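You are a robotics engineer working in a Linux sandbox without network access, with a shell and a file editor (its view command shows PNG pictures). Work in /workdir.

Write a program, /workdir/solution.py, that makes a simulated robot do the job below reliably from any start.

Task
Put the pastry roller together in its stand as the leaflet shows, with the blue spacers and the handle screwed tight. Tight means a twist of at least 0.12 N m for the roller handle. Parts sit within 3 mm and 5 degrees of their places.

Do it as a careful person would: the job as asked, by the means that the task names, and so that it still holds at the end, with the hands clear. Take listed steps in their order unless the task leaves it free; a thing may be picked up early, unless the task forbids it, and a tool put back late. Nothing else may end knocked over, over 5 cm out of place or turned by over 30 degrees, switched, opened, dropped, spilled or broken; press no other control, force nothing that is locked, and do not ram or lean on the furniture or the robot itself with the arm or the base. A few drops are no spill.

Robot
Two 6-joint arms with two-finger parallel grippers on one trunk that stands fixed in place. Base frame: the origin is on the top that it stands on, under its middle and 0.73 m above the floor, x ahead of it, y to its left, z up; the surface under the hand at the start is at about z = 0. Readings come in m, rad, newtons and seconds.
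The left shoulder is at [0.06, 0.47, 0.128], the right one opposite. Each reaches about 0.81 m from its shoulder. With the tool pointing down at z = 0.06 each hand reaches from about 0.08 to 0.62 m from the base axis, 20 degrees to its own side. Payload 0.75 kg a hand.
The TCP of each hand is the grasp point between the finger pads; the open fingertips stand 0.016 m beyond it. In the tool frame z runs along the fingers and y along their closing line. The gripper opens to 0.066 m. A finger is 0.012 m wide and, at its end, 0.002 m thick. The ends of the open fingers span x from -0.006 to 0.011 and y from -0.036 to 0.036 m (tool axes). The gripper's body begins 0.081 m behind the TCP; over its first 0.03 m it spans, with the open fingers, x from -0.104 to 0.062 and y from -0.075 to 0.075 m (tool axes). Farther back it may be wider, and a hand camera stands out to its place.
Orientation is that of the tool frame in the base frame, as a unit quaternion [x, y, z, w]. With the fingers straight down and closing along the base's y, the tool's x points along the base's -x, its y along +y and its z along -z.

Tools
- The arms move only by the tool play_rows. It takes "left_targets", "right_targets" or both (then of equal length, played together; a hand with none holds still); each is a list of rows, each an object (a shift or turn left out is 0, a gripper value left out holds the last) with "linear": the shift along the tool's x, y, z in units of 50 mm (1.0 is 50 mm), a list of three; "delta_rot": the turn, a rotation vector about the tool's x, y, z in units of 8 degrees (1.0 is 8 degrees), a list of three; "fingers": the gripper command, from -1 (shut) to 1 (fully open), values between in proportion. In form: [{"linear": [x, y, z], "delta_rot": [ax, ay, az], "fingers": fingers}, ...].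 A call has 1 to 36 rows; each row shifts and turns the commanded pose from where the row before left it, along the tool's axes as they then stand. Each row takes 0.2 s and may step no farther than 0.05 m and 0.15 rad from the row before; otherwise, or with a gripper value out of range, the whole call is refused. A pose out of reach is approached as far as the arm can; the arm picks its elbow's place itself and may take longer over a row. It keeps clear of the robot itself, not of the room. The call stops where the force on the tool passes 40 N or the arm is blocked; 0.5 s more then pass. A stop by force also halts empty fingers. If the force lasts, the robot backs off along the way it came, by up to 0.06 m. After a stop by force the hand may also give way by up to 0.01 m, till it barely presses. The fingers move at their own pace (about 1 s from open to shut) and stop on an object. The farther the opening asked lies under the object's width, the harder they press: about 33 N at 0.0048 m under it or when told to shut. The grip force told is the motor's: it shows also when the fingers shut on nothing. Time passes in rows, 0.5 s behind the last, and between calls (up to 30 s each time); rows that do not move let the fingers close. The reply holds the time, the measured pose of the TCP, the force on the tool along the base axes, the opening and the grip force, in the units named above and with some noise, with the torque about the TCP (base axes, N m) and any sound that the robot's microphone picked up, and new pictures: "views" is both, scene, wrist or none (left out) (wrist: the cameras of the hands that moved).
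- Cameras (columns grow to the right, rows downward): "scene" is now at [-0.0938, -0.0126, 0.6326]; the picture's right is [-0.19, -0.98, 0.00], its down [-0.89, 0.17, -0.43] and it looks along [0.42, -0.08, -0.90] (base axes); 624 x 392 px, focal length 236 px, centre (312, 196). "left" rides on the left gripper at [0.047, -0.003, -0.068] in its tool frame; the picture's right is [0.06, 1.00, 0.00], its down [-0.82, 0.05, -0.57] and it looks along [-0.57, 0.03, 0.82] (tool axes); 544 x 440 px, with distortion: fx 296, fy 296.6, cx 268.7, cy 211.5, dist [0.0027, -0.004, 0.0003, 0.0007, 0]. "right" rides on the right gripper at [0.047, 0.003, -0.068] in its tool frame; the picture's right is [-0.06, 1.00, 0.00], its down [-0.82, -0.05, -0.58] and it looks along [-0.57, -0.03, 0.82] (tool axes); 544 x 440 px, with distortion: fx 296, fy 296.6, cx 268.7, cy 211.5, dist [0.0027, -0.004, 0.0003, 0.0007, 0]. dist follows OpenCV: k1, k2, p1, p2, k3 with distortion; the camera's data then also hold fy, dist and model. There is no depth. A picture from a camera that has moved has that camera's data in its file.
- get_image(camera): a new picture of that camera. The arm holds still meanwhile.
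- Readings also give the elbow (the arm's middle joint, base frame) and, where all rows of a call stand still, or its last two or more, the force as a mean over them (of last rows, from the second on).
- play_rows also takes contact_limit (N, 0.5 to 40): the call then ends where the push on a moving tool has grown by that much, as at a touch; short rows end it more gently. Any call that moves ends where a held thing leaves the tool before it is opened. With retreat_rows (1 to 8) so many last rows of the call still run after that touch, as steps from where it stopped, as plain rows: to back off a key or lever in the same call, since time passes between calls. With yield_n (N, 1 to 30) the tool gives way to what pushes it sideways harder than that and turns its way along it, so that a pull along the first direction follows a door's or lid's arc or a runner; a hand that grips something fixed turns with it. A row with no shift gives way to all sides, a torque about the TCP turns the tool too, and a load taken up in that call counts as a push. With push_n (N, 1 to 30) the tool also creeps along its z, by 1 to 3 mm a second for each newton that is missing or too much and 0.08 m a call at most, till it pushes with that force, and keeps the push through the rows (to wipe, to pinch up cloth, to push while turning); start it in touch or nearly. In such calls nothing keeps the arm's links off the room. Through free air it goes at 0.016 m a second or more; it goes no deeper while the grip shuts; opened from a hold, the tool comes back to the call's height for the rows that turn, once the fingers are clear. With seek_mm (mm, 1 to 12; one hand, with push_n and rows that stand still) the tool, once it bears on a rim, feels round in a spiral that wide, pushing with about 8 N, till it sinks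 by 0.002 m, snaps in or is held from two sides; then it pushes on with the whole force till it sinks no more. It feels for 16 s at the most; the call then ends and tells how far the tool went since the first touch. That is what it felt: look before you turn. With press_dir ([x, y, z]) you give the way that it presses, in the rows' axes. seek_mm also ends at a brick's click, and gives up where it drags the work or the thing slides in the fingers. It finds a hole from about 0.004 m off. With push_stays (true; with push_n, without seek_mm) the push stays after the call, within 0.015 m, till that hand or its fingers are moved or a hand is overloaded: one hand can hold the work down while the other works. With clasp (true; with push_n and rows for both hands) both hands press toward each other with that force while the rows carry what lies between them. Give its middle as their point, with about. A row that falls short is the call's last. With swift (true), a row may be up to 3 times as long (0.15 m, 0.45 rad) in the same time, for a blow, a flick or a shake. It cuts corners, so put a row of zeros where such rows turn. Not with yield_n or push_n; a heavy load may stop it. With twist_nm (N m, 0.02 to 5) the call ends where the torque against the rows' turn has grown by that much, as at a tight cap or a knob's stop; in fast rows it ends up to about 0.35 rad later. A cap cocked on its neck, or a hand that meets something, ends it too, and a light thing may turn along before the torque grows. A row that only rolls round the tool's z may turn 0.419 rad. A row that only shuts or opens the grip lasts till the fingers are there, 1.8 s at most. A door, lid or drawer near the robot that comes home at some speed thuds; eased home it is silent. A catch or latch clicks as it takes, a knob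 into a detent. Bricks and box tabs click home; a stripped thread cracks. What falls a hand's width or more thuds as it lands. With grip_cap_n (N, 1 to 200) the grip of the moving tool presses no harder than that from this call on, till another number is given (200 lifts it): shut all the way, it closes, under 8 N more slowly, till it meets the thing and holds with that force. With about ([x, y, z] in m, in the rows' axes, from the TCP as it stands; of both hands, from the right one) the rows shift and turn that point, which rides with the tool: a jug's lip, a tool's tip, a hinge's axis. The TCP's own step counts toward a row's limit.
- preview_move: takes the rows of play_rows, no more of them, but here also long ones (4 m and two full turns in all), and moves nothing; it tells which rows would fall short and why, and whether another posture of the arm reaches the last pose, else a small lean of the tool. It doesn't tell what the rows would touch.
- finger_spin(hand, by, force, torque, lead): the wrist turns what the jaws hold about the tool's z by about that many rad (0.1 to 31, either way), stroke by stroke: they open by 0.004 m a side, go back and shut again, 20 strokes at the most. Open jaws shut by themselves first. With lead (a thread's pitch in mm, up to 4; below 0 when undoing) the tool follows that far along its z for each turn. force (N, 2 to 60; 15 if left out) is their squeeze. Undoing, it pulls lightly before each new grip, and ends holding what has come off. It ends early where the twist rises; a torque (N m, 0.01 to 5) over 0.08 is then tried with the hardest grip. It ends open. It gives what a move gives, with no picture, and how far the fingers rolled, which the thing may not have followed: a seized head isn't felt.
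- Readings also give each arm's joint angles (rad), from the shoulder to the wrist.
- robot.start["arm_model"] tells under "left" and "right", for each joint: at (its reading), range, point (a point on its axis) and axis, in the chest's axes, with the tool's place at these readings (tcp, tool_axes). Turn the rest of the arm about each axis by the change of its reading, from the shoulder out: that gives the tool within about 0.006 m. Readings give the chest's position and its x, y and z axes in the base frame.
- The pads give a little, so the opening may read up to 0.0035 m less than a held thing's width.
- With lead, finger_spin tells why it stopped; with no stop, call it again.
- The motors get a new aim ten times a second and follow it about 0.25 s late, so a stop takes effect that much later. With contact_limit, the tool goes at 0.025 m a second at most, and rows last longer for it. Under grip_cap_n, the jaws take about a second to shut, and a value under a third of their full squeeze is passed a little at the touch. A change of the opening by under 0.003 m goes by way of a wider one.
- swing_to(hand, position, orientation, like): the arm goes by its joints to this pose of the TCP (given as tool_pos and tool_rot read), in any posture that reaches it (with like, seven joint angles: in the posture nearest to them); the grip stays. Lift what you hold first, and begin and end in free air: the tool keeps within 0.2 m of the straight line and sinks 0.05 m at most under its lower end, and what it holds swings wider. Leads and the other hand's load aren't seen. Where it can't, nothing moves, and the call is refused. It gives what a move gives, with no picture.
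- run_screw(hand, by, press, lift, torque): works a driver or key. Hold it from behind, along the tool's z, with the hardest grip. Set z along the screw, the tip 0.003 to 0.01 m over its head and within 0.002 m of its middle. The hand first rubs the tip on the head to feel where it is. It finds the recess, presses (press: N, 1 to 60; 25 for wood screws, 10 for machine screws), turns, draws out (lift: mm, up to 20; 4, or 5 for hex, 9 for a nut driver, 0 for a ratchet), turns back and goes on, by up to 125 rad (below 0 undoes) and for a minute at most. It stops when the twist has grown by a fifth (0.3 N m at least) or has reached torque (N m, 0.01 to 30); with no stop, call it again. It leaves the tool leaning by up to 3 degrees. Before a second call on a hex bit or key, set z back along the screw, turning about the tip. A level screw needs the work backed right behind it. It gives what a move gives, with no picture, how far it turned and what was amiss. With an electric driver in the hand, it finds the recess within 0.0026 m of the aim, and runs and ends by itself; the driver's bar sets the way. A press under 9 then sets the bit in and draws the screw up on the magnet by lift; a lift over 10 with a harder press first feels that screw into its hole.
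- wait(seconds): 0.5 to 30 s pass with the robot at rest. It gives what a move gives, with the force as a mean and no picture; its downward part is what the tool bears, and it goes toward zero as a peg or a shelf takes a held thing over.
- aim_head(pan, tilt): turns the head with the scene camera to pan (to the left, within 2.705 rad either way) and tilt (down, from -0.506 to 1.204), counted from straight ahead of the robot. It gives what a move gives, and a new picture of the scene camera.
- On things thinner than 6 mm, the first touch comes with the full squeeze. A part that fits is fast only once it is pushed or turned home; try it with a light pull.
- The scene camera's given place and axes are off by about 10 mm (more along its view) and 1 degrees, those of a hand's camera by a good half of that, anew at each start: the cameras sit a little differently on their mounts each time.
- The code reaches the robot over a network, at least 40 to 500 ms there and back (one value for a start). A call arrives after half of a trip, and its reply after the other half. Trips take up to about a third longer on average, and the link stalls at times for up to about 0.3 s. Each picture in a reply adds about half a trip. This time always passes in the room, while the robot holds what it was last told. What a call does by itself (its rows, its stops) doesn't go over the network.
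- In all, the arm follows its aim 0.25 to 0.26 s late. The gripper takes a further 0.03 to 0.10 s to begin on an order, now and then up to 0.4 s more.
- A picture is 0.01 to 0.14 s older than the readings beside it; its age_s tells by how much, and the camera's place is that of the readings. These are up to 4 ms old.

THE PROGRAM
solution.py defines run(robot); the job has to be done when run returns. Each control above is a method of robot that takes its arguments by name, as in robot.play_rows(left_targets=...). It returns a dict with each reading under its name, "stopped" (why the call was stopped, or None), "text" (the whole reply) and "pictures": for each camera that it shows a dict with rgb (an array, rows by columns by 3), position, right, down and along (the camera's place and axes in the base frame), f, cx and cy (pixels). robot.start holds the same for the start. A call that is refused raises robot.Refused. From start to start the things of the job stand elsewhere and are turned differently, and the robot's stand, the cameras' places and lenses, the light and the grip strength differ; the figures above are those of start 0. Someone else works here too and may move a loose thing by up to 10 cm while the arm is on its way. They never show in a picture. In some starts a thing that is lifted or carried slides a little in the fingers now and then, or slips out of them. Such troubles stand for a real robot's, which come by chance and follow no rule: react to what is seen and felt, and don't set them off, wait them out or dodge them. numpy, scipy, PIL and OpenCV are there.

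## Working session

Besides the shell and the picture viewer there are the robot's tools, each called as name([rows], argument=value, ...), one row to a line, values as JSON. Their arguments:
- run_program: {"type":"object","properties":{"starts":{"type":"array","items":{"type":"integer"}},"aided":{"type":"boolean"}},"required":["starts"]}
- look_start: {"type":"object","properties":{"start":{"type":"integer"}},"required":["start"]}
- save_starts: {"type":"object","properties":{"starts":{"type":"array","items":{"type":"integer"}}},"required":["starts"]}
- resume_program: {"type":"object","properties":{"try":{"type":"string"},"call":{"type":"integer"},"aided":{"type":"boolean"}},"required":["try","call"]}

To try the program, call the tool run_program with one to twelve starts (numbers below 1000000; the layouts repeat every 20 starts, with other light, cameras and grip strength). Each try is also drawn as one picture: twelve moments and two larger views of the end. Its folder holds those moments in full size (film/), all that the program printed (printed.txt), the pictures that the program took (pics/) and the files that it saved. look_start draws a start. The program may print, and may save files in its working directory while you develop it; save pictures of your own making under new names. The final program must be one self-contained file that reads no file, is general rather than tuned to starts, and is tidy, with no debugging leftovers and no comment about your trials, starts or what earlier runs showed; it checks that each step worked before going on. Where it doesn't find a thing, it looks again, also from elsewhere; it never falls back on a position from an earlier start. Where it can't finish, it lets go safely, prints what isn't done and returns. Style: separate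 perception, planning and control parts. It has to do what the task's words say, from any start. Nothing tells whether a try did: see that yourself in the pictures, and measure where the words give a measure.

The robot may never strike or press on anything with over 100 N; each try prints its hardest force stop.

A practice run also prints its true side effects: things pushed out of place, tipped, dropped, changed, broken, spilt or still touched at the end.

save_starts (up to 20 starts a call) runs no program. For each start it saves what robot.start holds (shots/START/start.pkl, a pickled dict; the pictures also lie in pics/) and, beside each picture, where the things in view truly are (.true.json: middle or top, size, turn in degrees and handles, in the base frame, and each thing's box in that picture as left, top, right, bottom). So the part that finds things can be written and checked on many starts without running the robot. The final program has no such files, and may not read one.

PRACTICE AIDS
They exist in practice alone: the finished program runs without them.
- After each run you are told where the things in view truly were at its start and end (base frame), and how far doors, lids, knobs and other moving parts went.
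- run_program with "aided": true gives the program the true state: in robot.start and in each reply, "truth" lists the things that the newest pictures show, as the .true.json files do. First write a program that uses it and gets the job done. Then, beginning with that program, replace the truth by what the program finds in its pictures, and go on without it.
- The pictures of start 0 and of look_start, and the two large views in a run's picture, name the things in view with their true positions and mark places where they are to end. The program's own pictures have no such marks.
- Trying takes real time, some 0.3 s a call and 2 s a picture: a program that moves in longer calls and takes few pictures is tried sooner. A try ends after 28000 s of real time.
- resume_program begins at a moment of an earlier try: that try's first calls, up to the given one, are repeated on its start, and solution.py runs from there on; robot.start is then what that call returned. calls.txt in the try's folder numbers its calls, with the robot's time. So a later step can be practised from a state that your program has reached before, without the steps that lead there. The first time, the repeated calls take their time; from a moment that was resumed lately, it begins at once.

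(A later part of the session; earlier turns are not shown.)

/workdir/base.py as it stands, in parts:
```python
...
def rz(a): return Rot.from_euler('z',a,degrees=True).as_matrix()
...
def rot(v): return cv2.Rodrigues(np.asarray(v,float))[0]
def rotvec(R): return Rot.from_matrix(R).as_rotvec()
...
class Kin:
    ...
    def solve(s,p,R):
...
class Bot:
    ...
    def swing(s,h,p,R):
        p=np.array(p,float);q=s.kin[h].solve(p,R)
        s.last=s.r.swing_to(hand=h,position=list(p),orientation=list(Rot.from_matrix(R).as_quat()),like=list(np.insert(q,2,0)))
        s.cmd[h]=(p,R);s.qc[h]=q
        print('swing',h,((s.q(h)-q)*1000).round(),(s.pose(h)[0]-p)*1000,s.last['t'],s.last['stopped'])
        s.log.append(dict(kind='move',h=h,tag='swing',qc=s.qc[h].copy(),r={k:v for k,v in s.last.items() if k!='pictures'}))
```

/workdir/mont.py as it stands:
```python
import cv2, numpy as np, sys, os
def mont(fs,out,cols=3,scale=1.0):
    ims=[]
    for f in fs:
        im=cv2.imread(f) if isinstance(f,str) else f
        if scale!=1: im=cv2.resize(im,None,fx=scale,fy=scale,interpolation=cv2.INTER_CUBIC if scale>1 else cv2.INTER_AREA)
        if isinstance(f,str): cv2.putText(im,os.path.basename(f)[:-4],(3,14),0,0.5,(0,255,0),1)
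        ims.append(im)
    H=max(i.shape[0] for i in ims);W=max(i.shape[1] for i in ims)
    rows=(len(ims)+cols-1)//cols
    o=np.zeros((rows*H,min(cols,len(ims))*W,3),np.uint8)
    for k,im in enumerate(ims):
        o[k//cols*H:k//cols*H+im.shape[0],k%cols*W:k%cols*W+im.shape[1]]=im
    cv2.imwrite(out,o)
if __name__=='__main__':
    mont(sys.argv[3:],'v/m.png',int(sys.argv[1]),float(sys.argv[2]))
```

run_program(starts=[6], aided=true)

```text
start 6: the program ran to its end; ended at 69 s after 43 calls; force stops 0; side effects: none; picture: runs/004_start6/film.png
truly, at the start (base frame, m): roller axle middle [0.33, 0.15, 0.103], turned -70.0 degrees; fluted wheel middle [0.132, -0.196, 0.019], turned 99.0 degrees; blue spacer middle [0.438, -0.095, 0.014], turned 61.0 degrees; fluted wheel middle [0.244, -0.3, 0.019], turned 173.0 degrees; blue spacer middle [0.182, 0.269, 0.014], turned -152.0 degrees; fluted wheel middle [0.16, -0.009, 0.019], turned 41.0 degrees; blue spacer middle [0.146, 0.105, 0.014], turned 136.0 degrees; fluted wheel middle [0.427, -0.177, 0.019], turned 179.0 degrees; roller handle middle [0.426, -0.278, 0.041], turned 170.0 degrees; roller stand middle [0.28, 0.0, 0.034], turned -90.0 degrees; red spacer middle [0.24, 0.183, 0.019], turned -90.0 degrees; roller board middle [0.3, 0.0, 0.02], turned -90.0 degrees; red spacer middle [0.36, 0.245, 0.019], turned -90.0 degrees; red spacer middle [0.27, 0.3, 0.019], turned -90.0 degrees; roller leaflet middle [0.57, 0.0, 0.133], turned -90.0 degrees
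truly, at the end (base frame, m): roller axle middle [0.33, 0.15, 0.103], turned -70.0 degrees; fluted wheel middle [0.132, -0.196, 0.019], turned 99.0 degrees; blue spacer middle [0.438, -0.095, 0.014], turned 61.0 degrees; fluted wheel middle [0.244, -0.3, 0.019], turned 173.0 degrees; blue spacer middle [0.182, 0.269, 0.014], turned -152.0 degrees; fluted wheel middle [0.16, -0.009, 0.019], turned 41.0 degrees; blue spacer middle [0.146, 0.105, 0.014], turned 136.0 degrees; fluted wheel middle [0.427, -0.177, 0.019], turned 179.0 degrees; roller handle middle [0.426, -0.278, 0.041], turned 170.0 degrees; roller stand middle [0.28, 0.0, 0.034], turned -90.0 degrees; roller board middle [0.3, 0.0, 0.02], turned -90.0 degrees; red spacer middle [0.24, 0.183, 0.019], turned -90.0 degrees; roller leaflet middle [0.57, 0.0, 0.133], turned -90.0 degrees; red spacer middle [0.36, 0.245, 0.019], turned -90.0 degrees; red spacer middle [0.27, 0.3, 0.019], turned -90.0 degrees
swing left [ 8. 23. -2. -3.  3.  5.] [ 2.7 -1.3 -4.7] 1.7 None
swing right [ 3. 23. -4.  3.  3. -0.] [ 3.   1.3 -4.3] 3.6 None
right [0.3, -0.45, 0.27] [-3. 20.  1.  3.  3. -3.]
right [0.39, -0.205, 0.2] [-2. -3.  0.  1. 12. -4.]
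right [0.39, -0.205, 0.06] [  1.   4.  -5. -16.   9.  19.]
right [0.39, -0.205, 0.045] [  1.   5.  -8. -18.  11.  21.]
right [0.39, -0.205, 0.2] [  1.  33.  12. -11.  -1.  13.]
right [0.39, -0.3, 0.2] [ 1. 30. -2.  1.  2. -5.]
right [0.39, -0.3, 0.05] [ -3.   0.   2.   6.   5. -11.]
right [0.39, -0.3, 0.2] [-3. 27. 17.  5. -5. -5.]
right [0.25, -0.075, 0.2] [-4.  3. 15.  4.  4. -3.]
no ik [0.25, -0.075, 0.05]
right [0.25, -0.075, 0.2] [-4.  3. 15.  4.  4. -3.]
right [0.28, 0.0, 0.2] [ 3.  8. 15. -7. -2. -6.]
right [0.28, 0.0, 0.09] [ 1.  6.  6. -1.  0. -3.]
right [0.28, 0.0, 0.2] [  1.  13.  27.  -7. -13.  -8.]
right [0.244, -0.3, 0.2] [ 5. 28. -3. -3.  0.  6.]
right [0.244, -0.3, 0.06] [ 1.  4. -5. -4.  0.  2.]
right [0.244, -0.3, 0.06] [ 3.  4. -3. -4.  0.  4.]
right [0.244, -0.3, 0.06] [ 3.  5. -3. -3. -2. -1.]
right [0.244, -0.3, 0.2] [  1.  23.  20.   0. -14.  -3.]
left [0.3, 0.19, 0.27] [-4. -0.  2.  2. 10.  3.]
left [0.305, 0.18, 0.19] [-2. -1.  2. -3.  8.  0.]
left [0.3, 0.185, 0.1] [ 1. -3.  3. -5.  6.  8.]
left [0.305, 0.18, 0.28] [-2. 23. 14.  1. -0. -2.]
left [0.27, 0.04, 0.28] [ -0.  -0.  15. -10.  -2.   7.]
right [0.27, -0.1, 0.23] [-3.  6. 16.  0.  2.  4.]
right [0.27, -0.1, 0.23] [-0.  6. 12.  1. -3. -7.]
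right [0.27, -0.1, 0.23] [-1.  7. 10. -1. -2.  0.]
right [0.27, -0.04, 0.25] [ -2.  -3.  29.  -3. -15.  -6.]
```

```bash
cd /workdir; python3 - <<'E'
from base import *
from mont import mont
d=pickle.load(open('runs/004_start6/log.pkl','rb'))
ims=[e['pic']['rgb'][::-1,::-1,::-1].copy() for e in d['log'] if e['kind']=='pic']
print(len(ims))
mont(ims[1:9],'v/m.png',3,1)
mont(ims[9:13],'v/l.png',2,1)
E
```

```text
14
```

View /workdir/v/m.png

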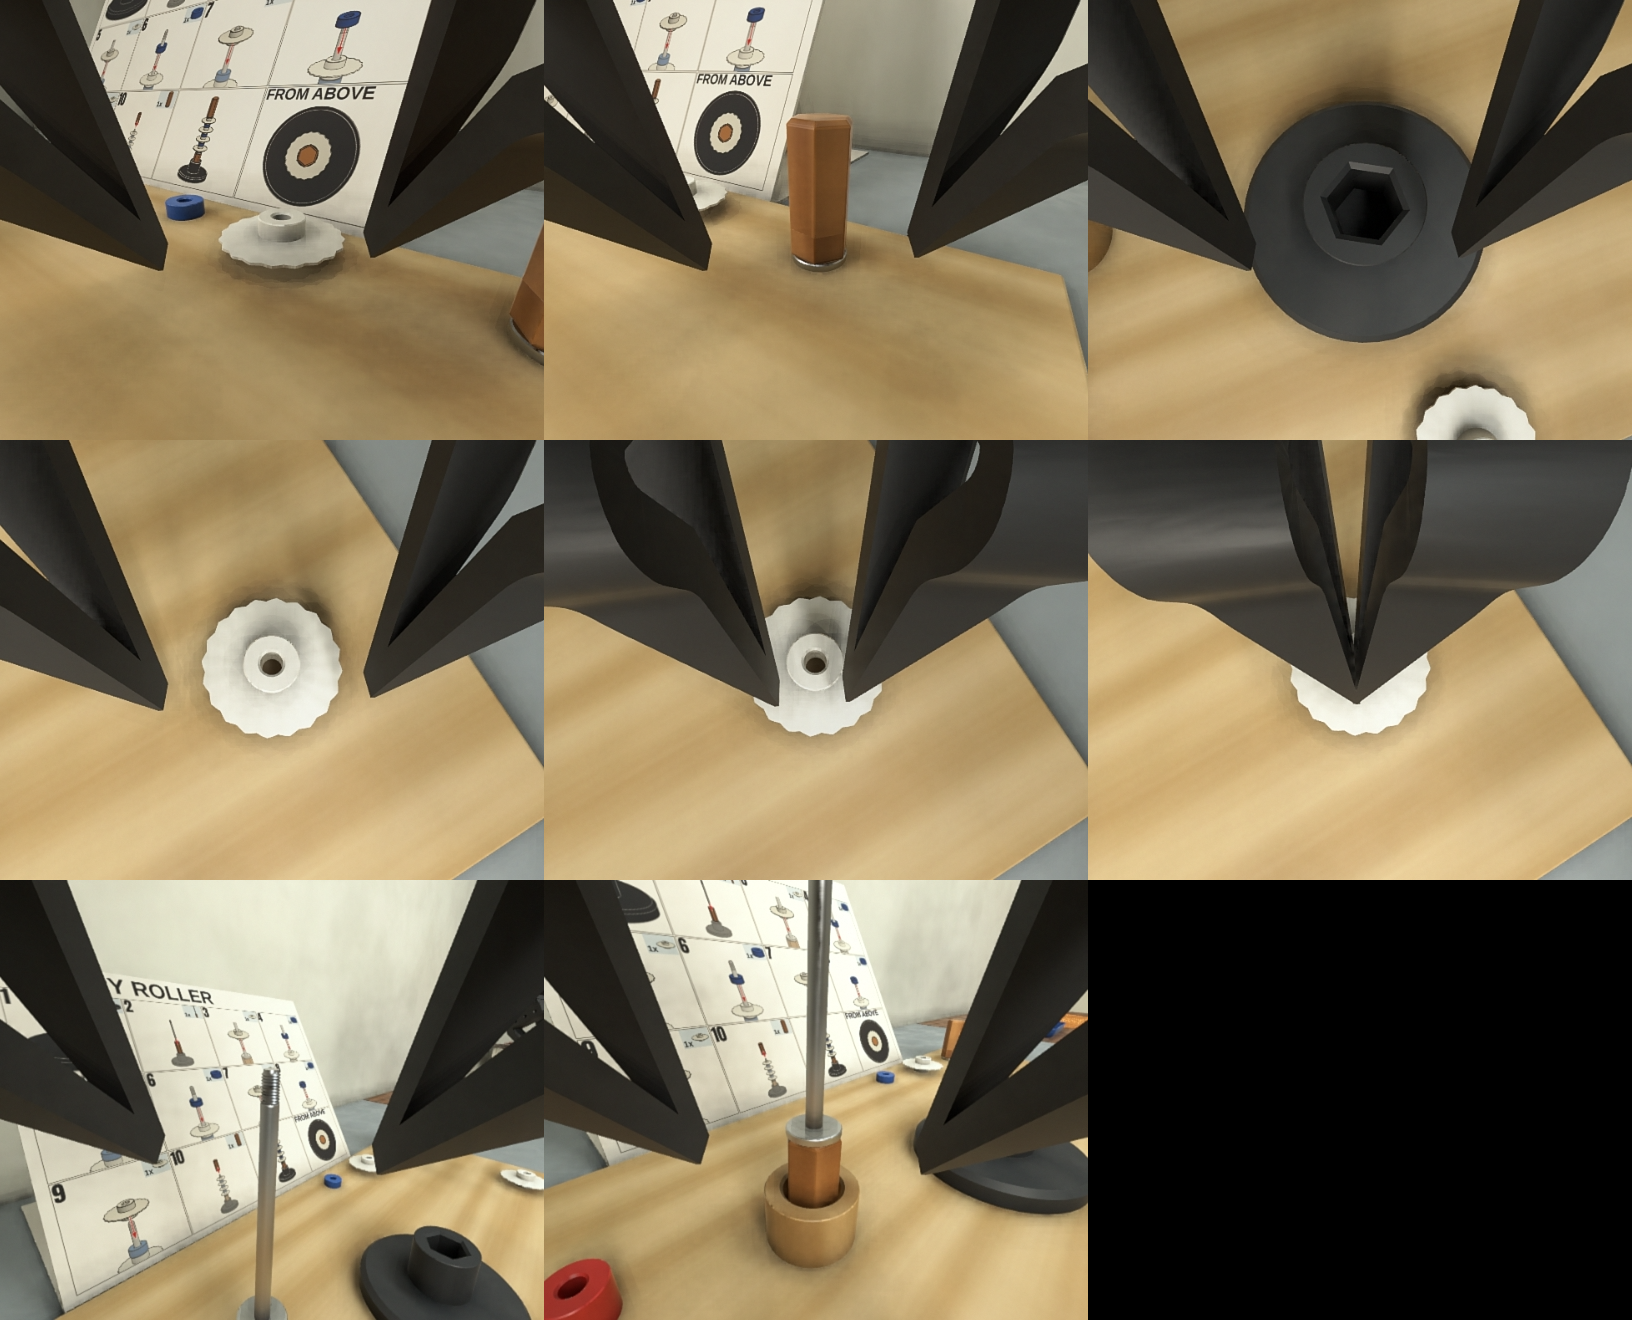

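View /workdir/v/l.png

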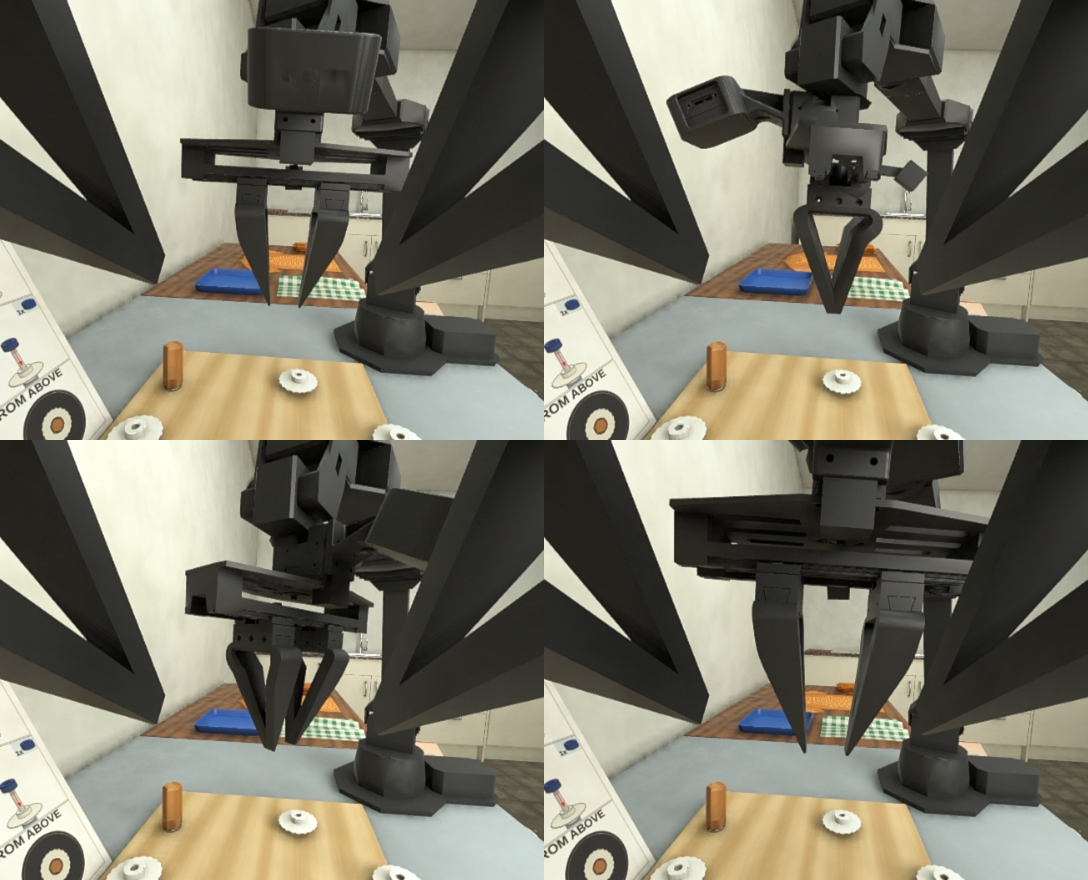

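```bash
cd /workdir; python3 - <<'E'
from base import *
from mont import mont
d=pickle.load(open('runs/004_start6/log.pkl','rb'))
ims=[e['pic']['rgb'][::-1,::-1,::-1].copy() for e in d['log'] if e['kind']=='pic']
def crop(i,x,y,r,g=1): 
    c=cv2.resize(cv2.getRectSubPix(ims[i],(2*r,2*r),(x,y)),(480,480),interpolation=cv2.INTER_CUBIC)
    return (255*(c/255.)**g).astype(np.uint8)
mont([crop(1,282,235,70),crop(4,272,228,80,2),crop(2,276,192,85),crop(3,277,220,125,0.5),crop(7,270,215,40),crop(8,268,300,90),crop(7,445,390,95,0.5),crop(10,255,190,135,0.6),crop(1,185,208,30)],'v/m.png',3,1)
E
```

```text
(no output)
```

View /workdir/v/m.png

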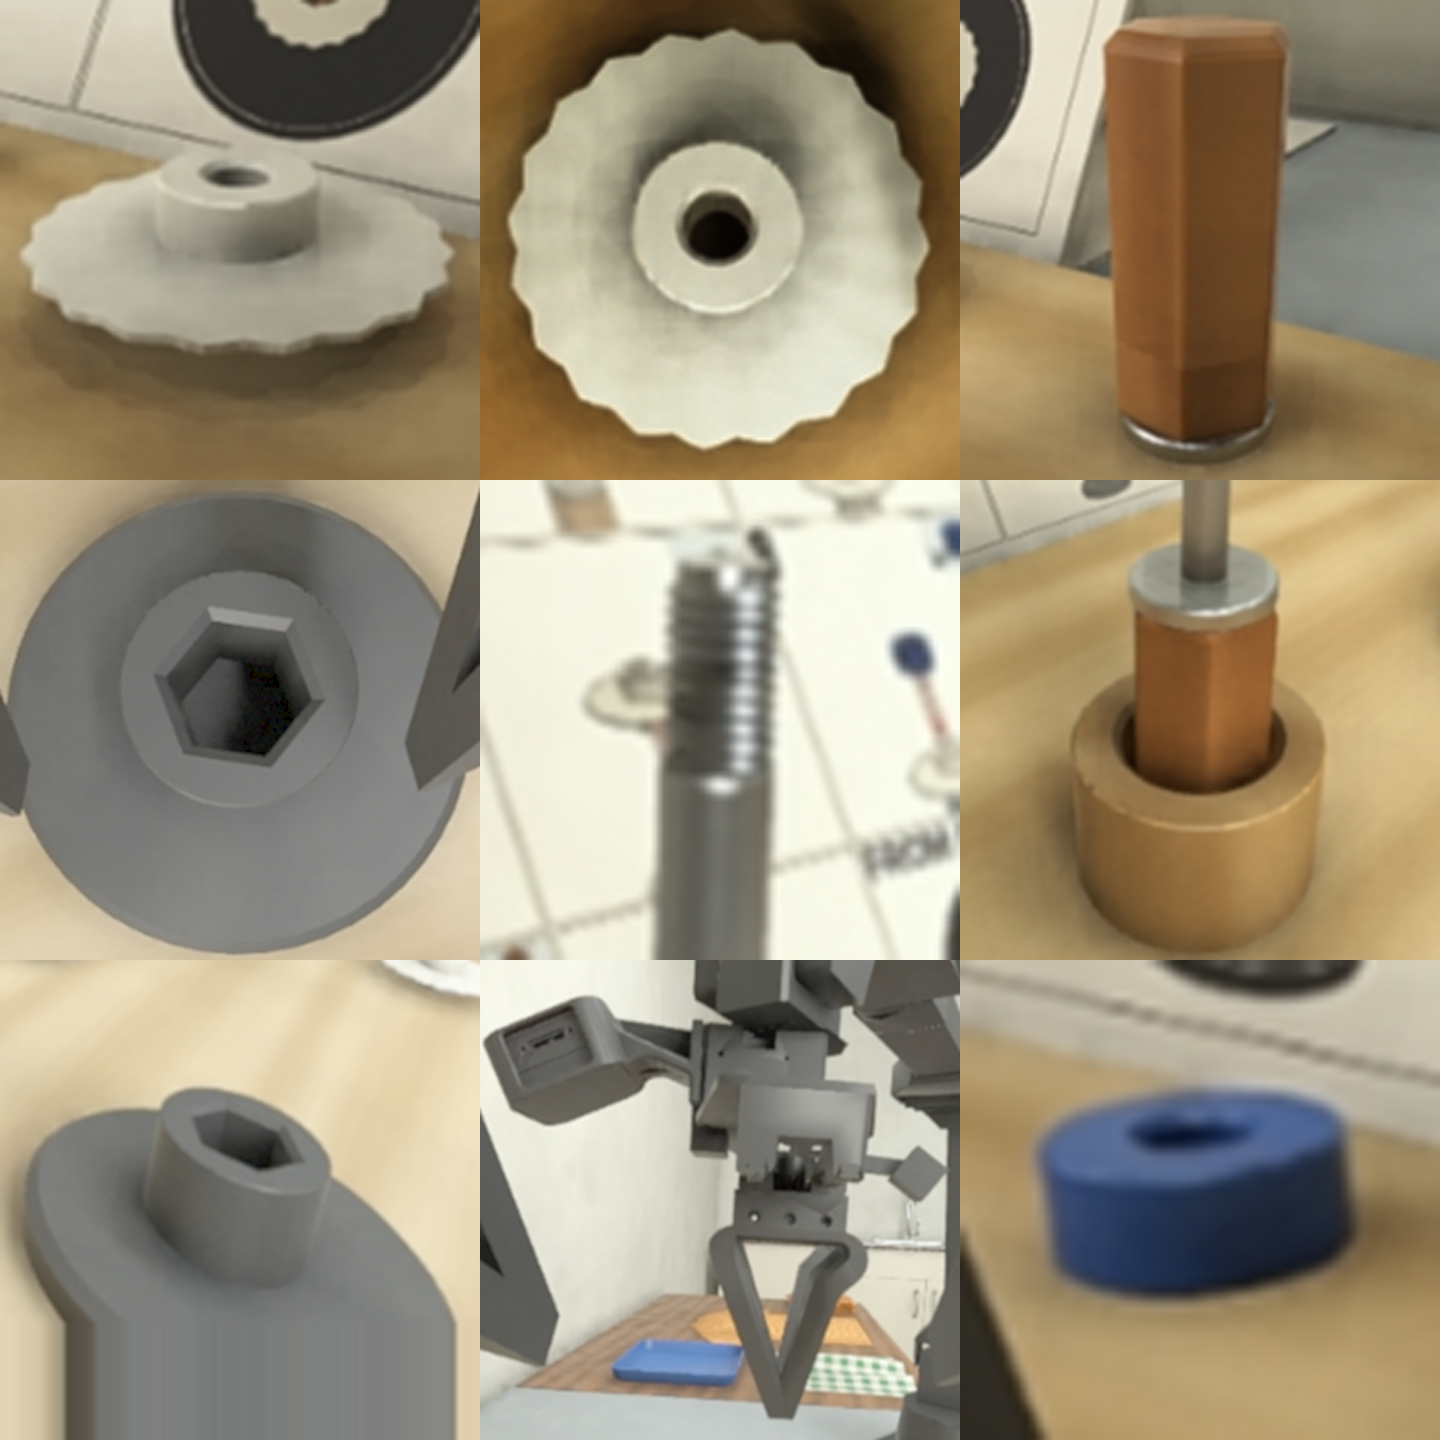

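```bash
cd /workdir; cat > vis0.py <<'E'
from base import *
def T(R=np.eye(3),p=(0,0,0)):
    M=np.eye(4);M[:3,:3]=R;M[:3,3]=p;return M
def inv(M): return T(M[:3,:3].T,-M[:3,:3].T@M[:3,3])
def tw(x): return T(rot(x[3:6]),x[:3])
def untw(M): return np.r_[M[:3,3],rotvec(M[:3,:3])]
def app(M,P): return P@M[:3,:3].T+M[:3,3]
class View:
    def __init__(s,p):
        s.rgb=p['rgb'];s.img=cv2.GaussianBlur(p['rgb'].astype(np.float32),(0,0),0.7)
        s.f=np.array([p['f'],p.get('fy',p['f'])]);s.c=np.array([p['cx'],p['cy']]);s.d=np.array(p.get('dist',np.zeros(5)))
        s.read=T(Rot.from_matrix(np.array([p['right'],p['down'],p['along']]).T).as_matrix(),p['position'])
        s.mask=np.ones(s.rgb.shape[:2],np.uint8)
    def proj(s,P):
        z=np.maximum(P[...,2],1e-3);x=np.clip(P[...,0]/z,-2,2);y=np.clip(P[...,1]/z,-2,2);r=x*x+y*y
        k1,k2,p1,p2,k3=s.d;g=1+r*(k1+r*(k2+r*k3))
        return np.stack([x*g+2*p1*x*y+p2*(r+2*x*x),y*g+p1*(r+2*y*y)+2*p2*x*y],-1)*s.f+s.c
    def ok(s,uv,m=3):
        h,w=s.mask.shape;u=np.round(uv).astype(int)
        k=(u[:,0]>=m)&(u[:,0]<w-m)&(u[:,1]>=m)&(u[:,1]<h-m)
        k[k]=s.mask[u[k,1],u[k,0]]>0
        return k
    def sample(s,uv): return cv2.remap(s.img,uv.astype(np.float32),None,cv2.INTER_LINEAR,borderMode=cv2.BORDER_REPLICATE)
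HEXN=np.array([[np.cos(a),np.sin(a),0] for a in np.arange(6)*np.pi/3])
def span(sol,eye,D,shrink):
    kind,r,z0,z1=sol;r=r-shrink;m=min(shrink,(z1-z0)/3)
    with np.errstate(all='ignore'):
        a=(z0+m-eye[2])/D[:,2];b=(z1-m-eye[2])/D[:,2];lo=np.minimum(a,b);hi=np.maximum(a,b)
        if kind=='o':
            A=(D[:,:2]**2).sum(1)+1e-15;B=D[:,:2]@eye[:2];C=eye[:2]@eye[:2]-r*r;q=B*B-A*C
            sq=np.sqrt(np.maximum(q,0));lo=np.maximum(lo,(-B-sq)/A);hi=np.where(q>0,np.minimum(hi,(-B+sq)/A),-1)
        else:
            for n in HEXN[:3]:
                a=(-r-eye@n)/(D@n);b=(r-eye@n)/(D@n);lo=np.maximum(lo,np.minimum(a,b));hi=np.minimum(hi,np.maximum(a,b))
    return lo,hi
def loop(kind,r,z,n):
    if kind=='o':
        a=(np.arange(n)+.5)*2*np.pi/n;N=np.stack([np.cos(a),np.sin(a),0*a],1);Tn=np.cross([0,0,1],N);P=r*N
    else:
        k=max(2,n//6);N=np.repeat(HEXN,k,0);Tn=np.cross([0,0,1],N);P=r*(N+Tn*np.tile((np.arange(k)+.5)/k-.5,6)[:,None])
    return P+[0,0,z],Tn
def outline(shape,eye,step):
    Ps,Ts,Cs,inner=[],[],[],[]
    def add(P,Tn,C,i): Ps.append(P);Ts.append(np.broadcast_to(Tn,P.shape));Cs.append(np.broadcast_to(C,P.shape));inner.append(np.full(len(P),i))
    for kind,r,z0,z1 in shape['solids']:
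        n=int(np.clip(2*np.pi*r/step,18,93))|1;C=np.array([0,0,(z0+z1)/2])
        for z in (z0,z1): add(*loop(kind,r,z,n),C,False)
        d=np.hypot(*eye[:2]);az=np.arctan2(eye[1],eye[0])
        if d>r*1.16:
            k=int(min(40,(z1-z0)*d/np.linalg.norm(eye-C)/step));zs=z0+(z1-z0)*(np.arange(k)+.5)/max(k,1)
            ang,rr=([az+np.arccos(r/d),az-np.arccos(r/d)],r) if kind=='o' else ((np.arange(6)+.5)*np.pi/3,r*1.145)
            for a in ang: add(np.stack([0*zs+rr*np.cos(a),0*zs+rr*np.sin(a),zs],1),np.array([0,0,1.]),C,False)
    for kind,r,z in shape.get('marks',[]):
        if eye[2]>z: add(*loop(kind,r,z,int(np.clip(2*np.pi*r/step,12,60))),np.array([0,0,z]),True)
    P,Tn,C,inner=map(np.concatenate,(Ps,Ts,Cs,inner));keep=np.ones(len(P),bool)
    for sol in shape['solids']:
        lo,hi=span(sol,eye,P-eye,2e-5 if sol[0]=='o' else 1.5e-4);keep&=~((lo<hi)&(~inner|(lo<0.995)))
    return P[keep],Tn[keep],C[keep],inner[keep]
def lines(shape,step):
    Ps,Ts,Cs=[],[],[]
    for a,b,c in shape['lines']:
        a,b=np.array(a),np.array(b);k=int(np.clip(np.linalg.norm(b-a)/step,3,80));t=(np.arange(k)+.5)/k
        Ps.append(a+t[:,None]*(b-a));Ts.append(np.tile((b-a)/np.linalg.norm(b-a),(k,1)));Cs.append(np.tile(c,(k,1)))
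    P=np.concatenate(Ps);return P,np.concatenate(Ts),np.concatenate(Cs),np.zeros(len(P),bool)
def points(v,shape,M,px=3):
    eye=inv(M)[:3,3]
    step=px*np.linalg.norm(eye)/v.f[0]
    P,Tn,C,inner=lines(shape,2*step) if 'lines' in shape else outline(shape,eye,step)
    k=app(M,P)[:,2]>0.01;P,Tn,C,inner=P[k],Tn[k],C[k],inner[k]
    uv=v.proj(app(M,P));t=v.proj(app(M,P+1e-5*Tn))-uv
    n=np.stack([t[:,1],-t[:,0]],1);n/=np.linalg.norm(n,axis=1)[:,None]+1e-12
    n*=np.sign(((uv-v.proj(app(M,P+0.01*(C-P))))*n).sum(1))[:,None]
    return P,uv,n,inner
def search(v,uv,n,inner,col,reach):
    s=np.arange(-reach-1,reach+1.01,.5)
    pr=v.sample(uv[:,None]+n[:,None]*s[None,:,None])
    d=pr[:,:-2]-pr[:,2:];s=s[1:-1]
    mag=np.linalg.norm(d,axis=2)
    g=np.where(inner[:,None],mag,d@(np.array(col)/np.linalg.norm(col)))
    i=np.argmax((g*np.exp(-0.5*(s/(reach+.5))**2))[:,1:-1],1)+1;r=np.arange(len(i))
    for _ in range(2): i=np.clip(i+np.argmax(np.stack([g[r,i-1],g[r,i],g[r,i+1]]),0)-1,1,len(s)-2)
    a,b,c=g[r,i-1],g[r,i],g[r,i+1]
    ok=(b>=a)&(b>=c)&(b>3)
    off=s[i]+.25*(a-c)/np.minimum(a-2*b+c,-1e-6)
    return off,ok,b
def shift(v,shape,M,reach):
    P,uv,n,inner=points(v,shape,M);k=v.ok(uv,-reach//2) if False else ~inner
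    uv,n=uv[k],n[k]
    if len(uv)<8: return None,0
    ch=v.img@(np.array(shape['col'])/np.linalg.norm(shape['col'])).astype(np.float32)
    gx=cv2.Sobel(ch,-1,1,0)/8*v.mask;gy=cv2.Sobel(ch,-1,0,1)/8*v.mask;m=np.sqrt(gx*gx+gy*gy)+6
    G=cv2.GaussianBlur(np.dstack([gx/m,gy/m]),(0,0),1.2)
    o=np.mgrid[-reach:reach+1,-reach:reach+1].reshape(2,-1).T
    g=cv2.remap(G,(o[:,None]+uv[None]).astype(np.float32),None,cv2.INTER_NEAREST)
    sc=-(g*n).sum(2).mean(1);i=sc.argmax()
    return o[i],sc[i]
def measure(v,shape,M,reach,sh=0):
    P,uv,n,inner=points(v,shape,M);uv=uv+sh;k=v.ok(uv);P,uv,n,inner=P[k],uv[k],n[k],inner[k]
    if not len(P): return P,n,np.zeros(0),inner
    off,ok,b=search(v,uv,n,inner,shape['col'],reach)
    return P[ok],n[ok],((uv*n).sum(1)+off)[ok],inner[ok]
def gn(fun,x,its=4,eps=1e-6,prior=None,c=0.7):
    for _ in range(its):
        r=fun(x);J=np.stack([(fun(x+eps*e)-r)/eps for e in np.eye(len(x))],1)
        w=1/(1+(r/c)**2);H=J.T@(w[:,None]*J);g=J.T@(w*r)
        if prior is not None: H=H+np.diag(1/prior**2);g=g+x/prior**2
        x=x-np.linalg.solve(H,g)
    return x,H,fun(x)
SH={'fluted wheel':dict(solids=[('o',.011,-.01,.01),('o',.0278,-.0005,.0005)],marks=[('o',.011,.01)],col=[0,.3,1]),
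'blue spacer':dict(solids=[('o',.012,-.005,.005)],col=[-1,-.3,.6]),
'red spacer':dict(solids=[('o',.012,-.01,.01)],col=[.4,-1,-.2]),
'roller stand':dict(solids=[('o',.06,-.025,-.013),('o',.025,-.013,.025)],marks=[('h',.0148,.025)],col=[-1,-.6,0]),
'roller handle':dict(solids=[('o',.013,-.032,-.028),('h',.012,-.028,.030),('h',.0105,.030,.032)],col=[0.2,-1,-.5]),
'roller board':dict(lines=[(a,b,(0,0,-.011)) for a,b in [((-.38,-.17,-.011),(.38,-.17,-.011)),((-.38,.17,-.011),(.38,.17,-.011)),((-.38,-.17,-.011),(-.38,.17,-.011)),((.38,-.17,-.011),(.38,.17,-.011))]],col=[1,.2,-1])}
def draw(v,items,sc=2):
    im=cv2.resize(v.rgb[...,::-1],None,fx=sc,fy=sc,interpolation=cv2.INTER_CUBIC)
    for shape,M in items:
        P,uv,n,inner=points(v,shape,M)
        for u,i,k in zip(uv,inner,v.ok(uv)): cv2.circle(im,tuple(np.round((u+.5)*sc-.5).astype(int).tolist()),1,(255,0,255) if not k else (0,0,255) if i else (0,255,0),-1)
    return im
def darkmask(v):
    g=v.img.max(2);m=(g<0.45*np.percentile(g,80)).astype(np.uint8);return m
E
cat > t1.py <<'E'
from vis0 import *
from mont import mont
import sys
run=sys.argv[1]
d=pickle.load(open(f'runs/{run}/log.pkl','rb'))
things=[(t['name'],SH[t['name']],T(rz(t['yaw']),t['centre'])) for t in d['start']['truth'] if t['name'] in SH and t['tilt']==0]
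out=[];ims=[]
for h in ('right','left'):
    E=[e for e in d['log'] if e['kind']=='pic' and e['h']==h]
    med=np.median([e['pic']['rgb'].max(2) for e in E if e['tag']=='cal'],0)
    mask=1-cv2.dilate((med<110).astype(np.uint8),np.ones((9,9)))
    for e in E:
        v=View(e['pic']);v.mask=mask;C=v.read
        A=[]
        for nm,sh,W in things:
            if 'lines' in sh: continue
            M=inv(C)@W;u=v.proj(M[:3,3][None])
            if not (-20<u[0,0]<564 and -20<u[0,1]<460): continue
            o,sc=shift(v,sh,M,40)
            if sc>0.25: A.append((W[:3,3],u[0]+o,sc))
        if len(A)<2: print('few');continue
        Pw=np.array([a[0] for a in A]);U=np.array([a[1] for a in A])
        pr=np.array([.01]*3+[.06]*3)
        x=np.zeros(6)
        for c in (20,8,3): x,H,r=gn(lambda x:(v.proj(app(inv(C@tw(x)),Pw))-U).ravel(),x,prior=pr,c=c)
        for reach in (8,5,3,2,2):
            ms=[(W,measure(v,sh,inv(C@tw(x))@W,reach)) for nm,sh,W in things]
            P=np.concatenate([app(W,m[0]) for W,m in ms]);n=np.concatenate([m[1] for W,m in ms]);b=np.concatenate([m[2] for W,m in ms])
            x,H,r=gn(lambda x:(v.proj(app(inv(C@tw(x)),P))*n).sum(1)-b,x,prior=pr,c=reach/3)
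        sd=np.sqrt(np.diag(np.linalg.inv(H)))
        print(h[0],e['tag'],len(A),len(r),'med %.2f'%np.median(abs(r)),(x[:3]*1000).round(1),np.degrees(x[3:]).round(2),(sd[:3]*1000).round(1))
        out.append(dict(h=h,tag=e['tag'],C=C@tw(x),read=C,H=H,r=e['r'],qc=e['qc'],med=np.median(abs(r)),mask=mask,pic=e['pic']))
        ims.append(draw(v,[(sh,inv(C@tw(x))@W) for nm,sh,W in things],1.5))
pickle.dump(dict(cams=out,things=things,start=d['start']),open(f'v/cal_{run}.pkl','wb'))
mont([ims[i] for i in (6,14,36,44) if i<len(ims)],'v/m.png',2)
E
time python3 t1.py 003_start6
```

```text
r cal 6 438 med 0.49 [-13.5  -0.8  -6.3] [ 1.58  0.79 -3.58] [0.3 0.3 0.1]
r cal 10 495 med 0.31 [-12.3   3.5  -5. ] [ 1.64  0.11 -3.48] [0.4 0.5 0.2]
r cal 6 311 med 0.32 [-6.4 -0.6 -0.5] [ 0.84 -0.24 -3.45] [0.6 0.6 0.2]
r cal 5 400 med 0.41 [-14.4   2.7  -5.7] [ 0.84 -0.09 -4.04] [0.3 0.5 0.1]
r cal 4 357 med 0.42 [-2.2 -0.6 -1. ] [-0.78 -0.42 -3.74] [0.5 0.3 0.2]
r cal 7 455 med 0.34 [-0.6  2.8 -0.9] [-0.85 -0.74 -3.37] [0.5 0.5 0.2]
r cal 5 314 med 0.39 [ 1.9 -3.   1.3] [-2.18  0.34 -3.14] [0.4 0.4 0.2]
r cal 10 522 med 0.27 [ 4.3 -3.1  1.7] [-2.33  0.13 -2.82] [0.5 0.3 0.2]
r cal 6 404 med 0.31 [  2.8 -11.3  -0.4] [-2.65  2.02 -1.72] [0.6 0.6 0.4]
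r cal 4 303 med 0.42 [ -4.3 -11.8   2.7] [-2.19  2.59 -1.59] [0.2 0.4 0.1]
r cal 6 441 med 0.36 [  0.4 -12.7  -2.6] [-1.95  2.71 -1.52] [0.3 0.3 0.2]
r cal 8 498 med 0.34 [ -1.1 -15.7  -0.8] [-1.79  2.93 -1.13] [0.5 0.5 0.2]
r cal 2 286 med 0.53 [ -5.5 -10.7  -1. ] [-1.57  3.   -1.51] [0.4 0.3 0.1]
r cal 7 346 med 0.40 [-7.5 -8.4 -0.8] [-1.48  3.18 -1.31] [0.6 0.6 0.2]
r cal 4 306 med 0.39 [ -6.  -11.6  -1.1] [-1.2   3.43 -1.46] [0.3 0.3 0.1]
r cal 8 467 med 0.33 [ -2.5 -14.9  -1.3] [-1.52  2.98 -1.12] [0.5 0.5 0.2]
r cal 5 386 med 0.37 [ -5.7 -11.9  -1.3] [-1.2   3.37 -1.33] [0.4 0.3 0.1]
r cal 4 301 med 0.43 [ -7.6 -11.2  -2.2] [-1.27  3.46 -1.18] [0.6 0.5 0.2]
r cal 4 313 med 0.41 [-6.8 -9.5 -2.2] [-0.56  3.43 -1.36] [0.4 0.4 0.1]
r cal 9 415 med 0.28 [ -3.5 -15.1  -1.8] [-1.04  3.15 -1.15] [0.7 0.6 0.3]
r cal 8 352 med 0.25 [-9.9 -5.9 -4. ] [ 0.69  3.58 -1.73] [0.6 0.6 0.2]
r cal 7 436 med 0.33 [-12.3  -4.7  -6.8] [ 1.69  3.18 -2.13] [0.6 0.6 0.2]
r hy0 8 442 med 0.35 [-14.4  -0.8  -6.4] [ 1.87  0.84 -3.37] [0.4 0.5 0.2]
r hy0 8 433 med 0.34 [-14.2  -1.   -6.2] [ 1.8   0.82 -3.37] [0.4 0.5 0.2]
r hy1 8 436 med 0.36 [-14.6  -0.9  -6.2] [ 1.81  0.89 -3.37] [0.4 0.4 0.1]
r hy1 9 434 med 0.34 [-14.5  -0.5  -6.5] [ 1.83  0.82 -3.36] [0.4 0.5 0.2]
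r hy2 8 436 med 0.33 [-14.5  -0.7  -6.4] [ 1.82  0.86 -3.37] [0.4 0.5 0.1]
r hy2 9 428 med 0.34 [-14.4  -0.8  -6.4] [ 1.81  0.79 -3.4 ] [0.4 0.5 0.2]
r hy3 9 435 med 0.35 [-14.3  -0.9  -6.5] [ 1.82  0.82 -3.38] [0.4 0.5 0.2]
r hy3 8 433 med 0.36 [-14.4  -0.6  -6.5] [ 1.85  0.84 -3.38] [0.4 0.5 0.2]
r hy4 8 440 med 0.34 [-14.5  -0.8  -6.4] [ 1.8   0.83 -3.37] [0.4 0.5 0.2]
r hy4 8 434 med 0.34 [-14.4  -0.8  -6.5] [ 1.84  0.83 -3.39] [0.4 0.5 0.2]
r hy5 8 431 med 0.35 [-14.5  -0.5  -6.4] [ 1.83  0.82 -3.39] [0.4 0.5 0.2]
r hy5 8 433 med 0.34 [-14.3  -0.6  -6.3] [ 1.85  0.84 -3.38] [0.4 0.5 0.2]
l cal 6 299 med 0.19 [2.1 6.1 1.8] [1.33 0.65 0.26] [0.5 0.7 0.2]
l cal 6 407 med 0.26 [2.2 5.9 2.6] [0.99 0.67 0.48] [0.3 0.6 0.2]
l cal 6 401 med 0.28 [0.3 6.6 2.9] [0.69 0.81 0.55] [0.4 0.7 0.2]
l cal 6 400 med 0.29 [-0.1  6.6  3.5] [0.61 0.81 0.57] [0.4 0.6 0.2]
l cal 7 298 med 0.24 [1.  8.1 2.5] [0.59 0.78 0.64] [0.5 0.7 0.2]
l cal 6 303 med 0.26 [-3.6  7.2  4.7] [0.1  0.89 0.58] [0.4 0.6 0.2]
l cal 12 484 med 0.28 [-4.4  4.6  4.1] [-0.14  0.95  0.53] [0.5 0.4 0.2]
l cal 8 380 med 0.26 [-5.6  4.5  4.8] [-0.3   0.61  0.4 ] [0.6 0.5 0.2]
l cal 7 345 med 0.29 [-6.9  2.4  4.9] [-0.61  0.44  0.12] [0.5 0.5 0.2]
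l cal 5 291 med 0.26 [-6.9  1.1  4.6] [-0.74  0.43  0.1 ] [0.7 0.6 0.2]
l cal 5 266 med 0.32 [-6.2  0.2  4.7] [-0.77  0.1  -0.11] [0.6 0.6 0.2]
l cal 6 287 med 0.20 [-4.4 -2.4  3.3] [-0.5  -0.61 -0.61] [0.6 0.7 0.2]
l cal 6 258 med 0.20 [-5.1 -2.7  4. ] [-0.31 -0.6  -0.72] [0.7 0.7 0.4]
l cal 6 348 med 0.35 [-5.5 -2.1  1. ] [ 0.11 -0.42 -0.57] [0.5 0.4 0.2]
l cal 7 342 med 0.25 [-1.4 -0.6  2.9] [ 0.14 -0.9  -0.91] [0.6 0.5 0.2]
l cal 8 283 med 0.31 [-0.3  1.8  2.1] [ 0.54 -1.09 -0.84] [0.7 0.6 0.3]
l cal 8 409 med 0.34 [-1.3  0.6  1.9] [ 0.57 -0.89 -0.9 ] [0.5 0.5 0.2]
l cal 6 359 med 0.23 [-1.7 -2.9  2.2] [ 0.35 -0.92 -0.74] [0.6 0.6 0.2]
l cal 7 298 med 0.29 [-1.6 -2.5  2.9] [ 0.38 -0.8  -0.84] [0.5 0.7 0.3]
l cal 6 364 med 0.27 [-0.3  1.7  1.2] [ 1.24 -0.38 -0.73] [0.5 0.5 0.1]
l cal 8 406 med 0.26 [ 0.4 -0.3  1.5] [ 1.15 -0.42 -0.59] [0.5 0.5 0.2]
l cal 6 345 med 0.30 [-0.1  3.   0.7] [ 1.44 -0.06 -0.46] [0.6 0.5 0.2]
real	0m9.228s
user	0m9.037s
sys	0m0.662s
```

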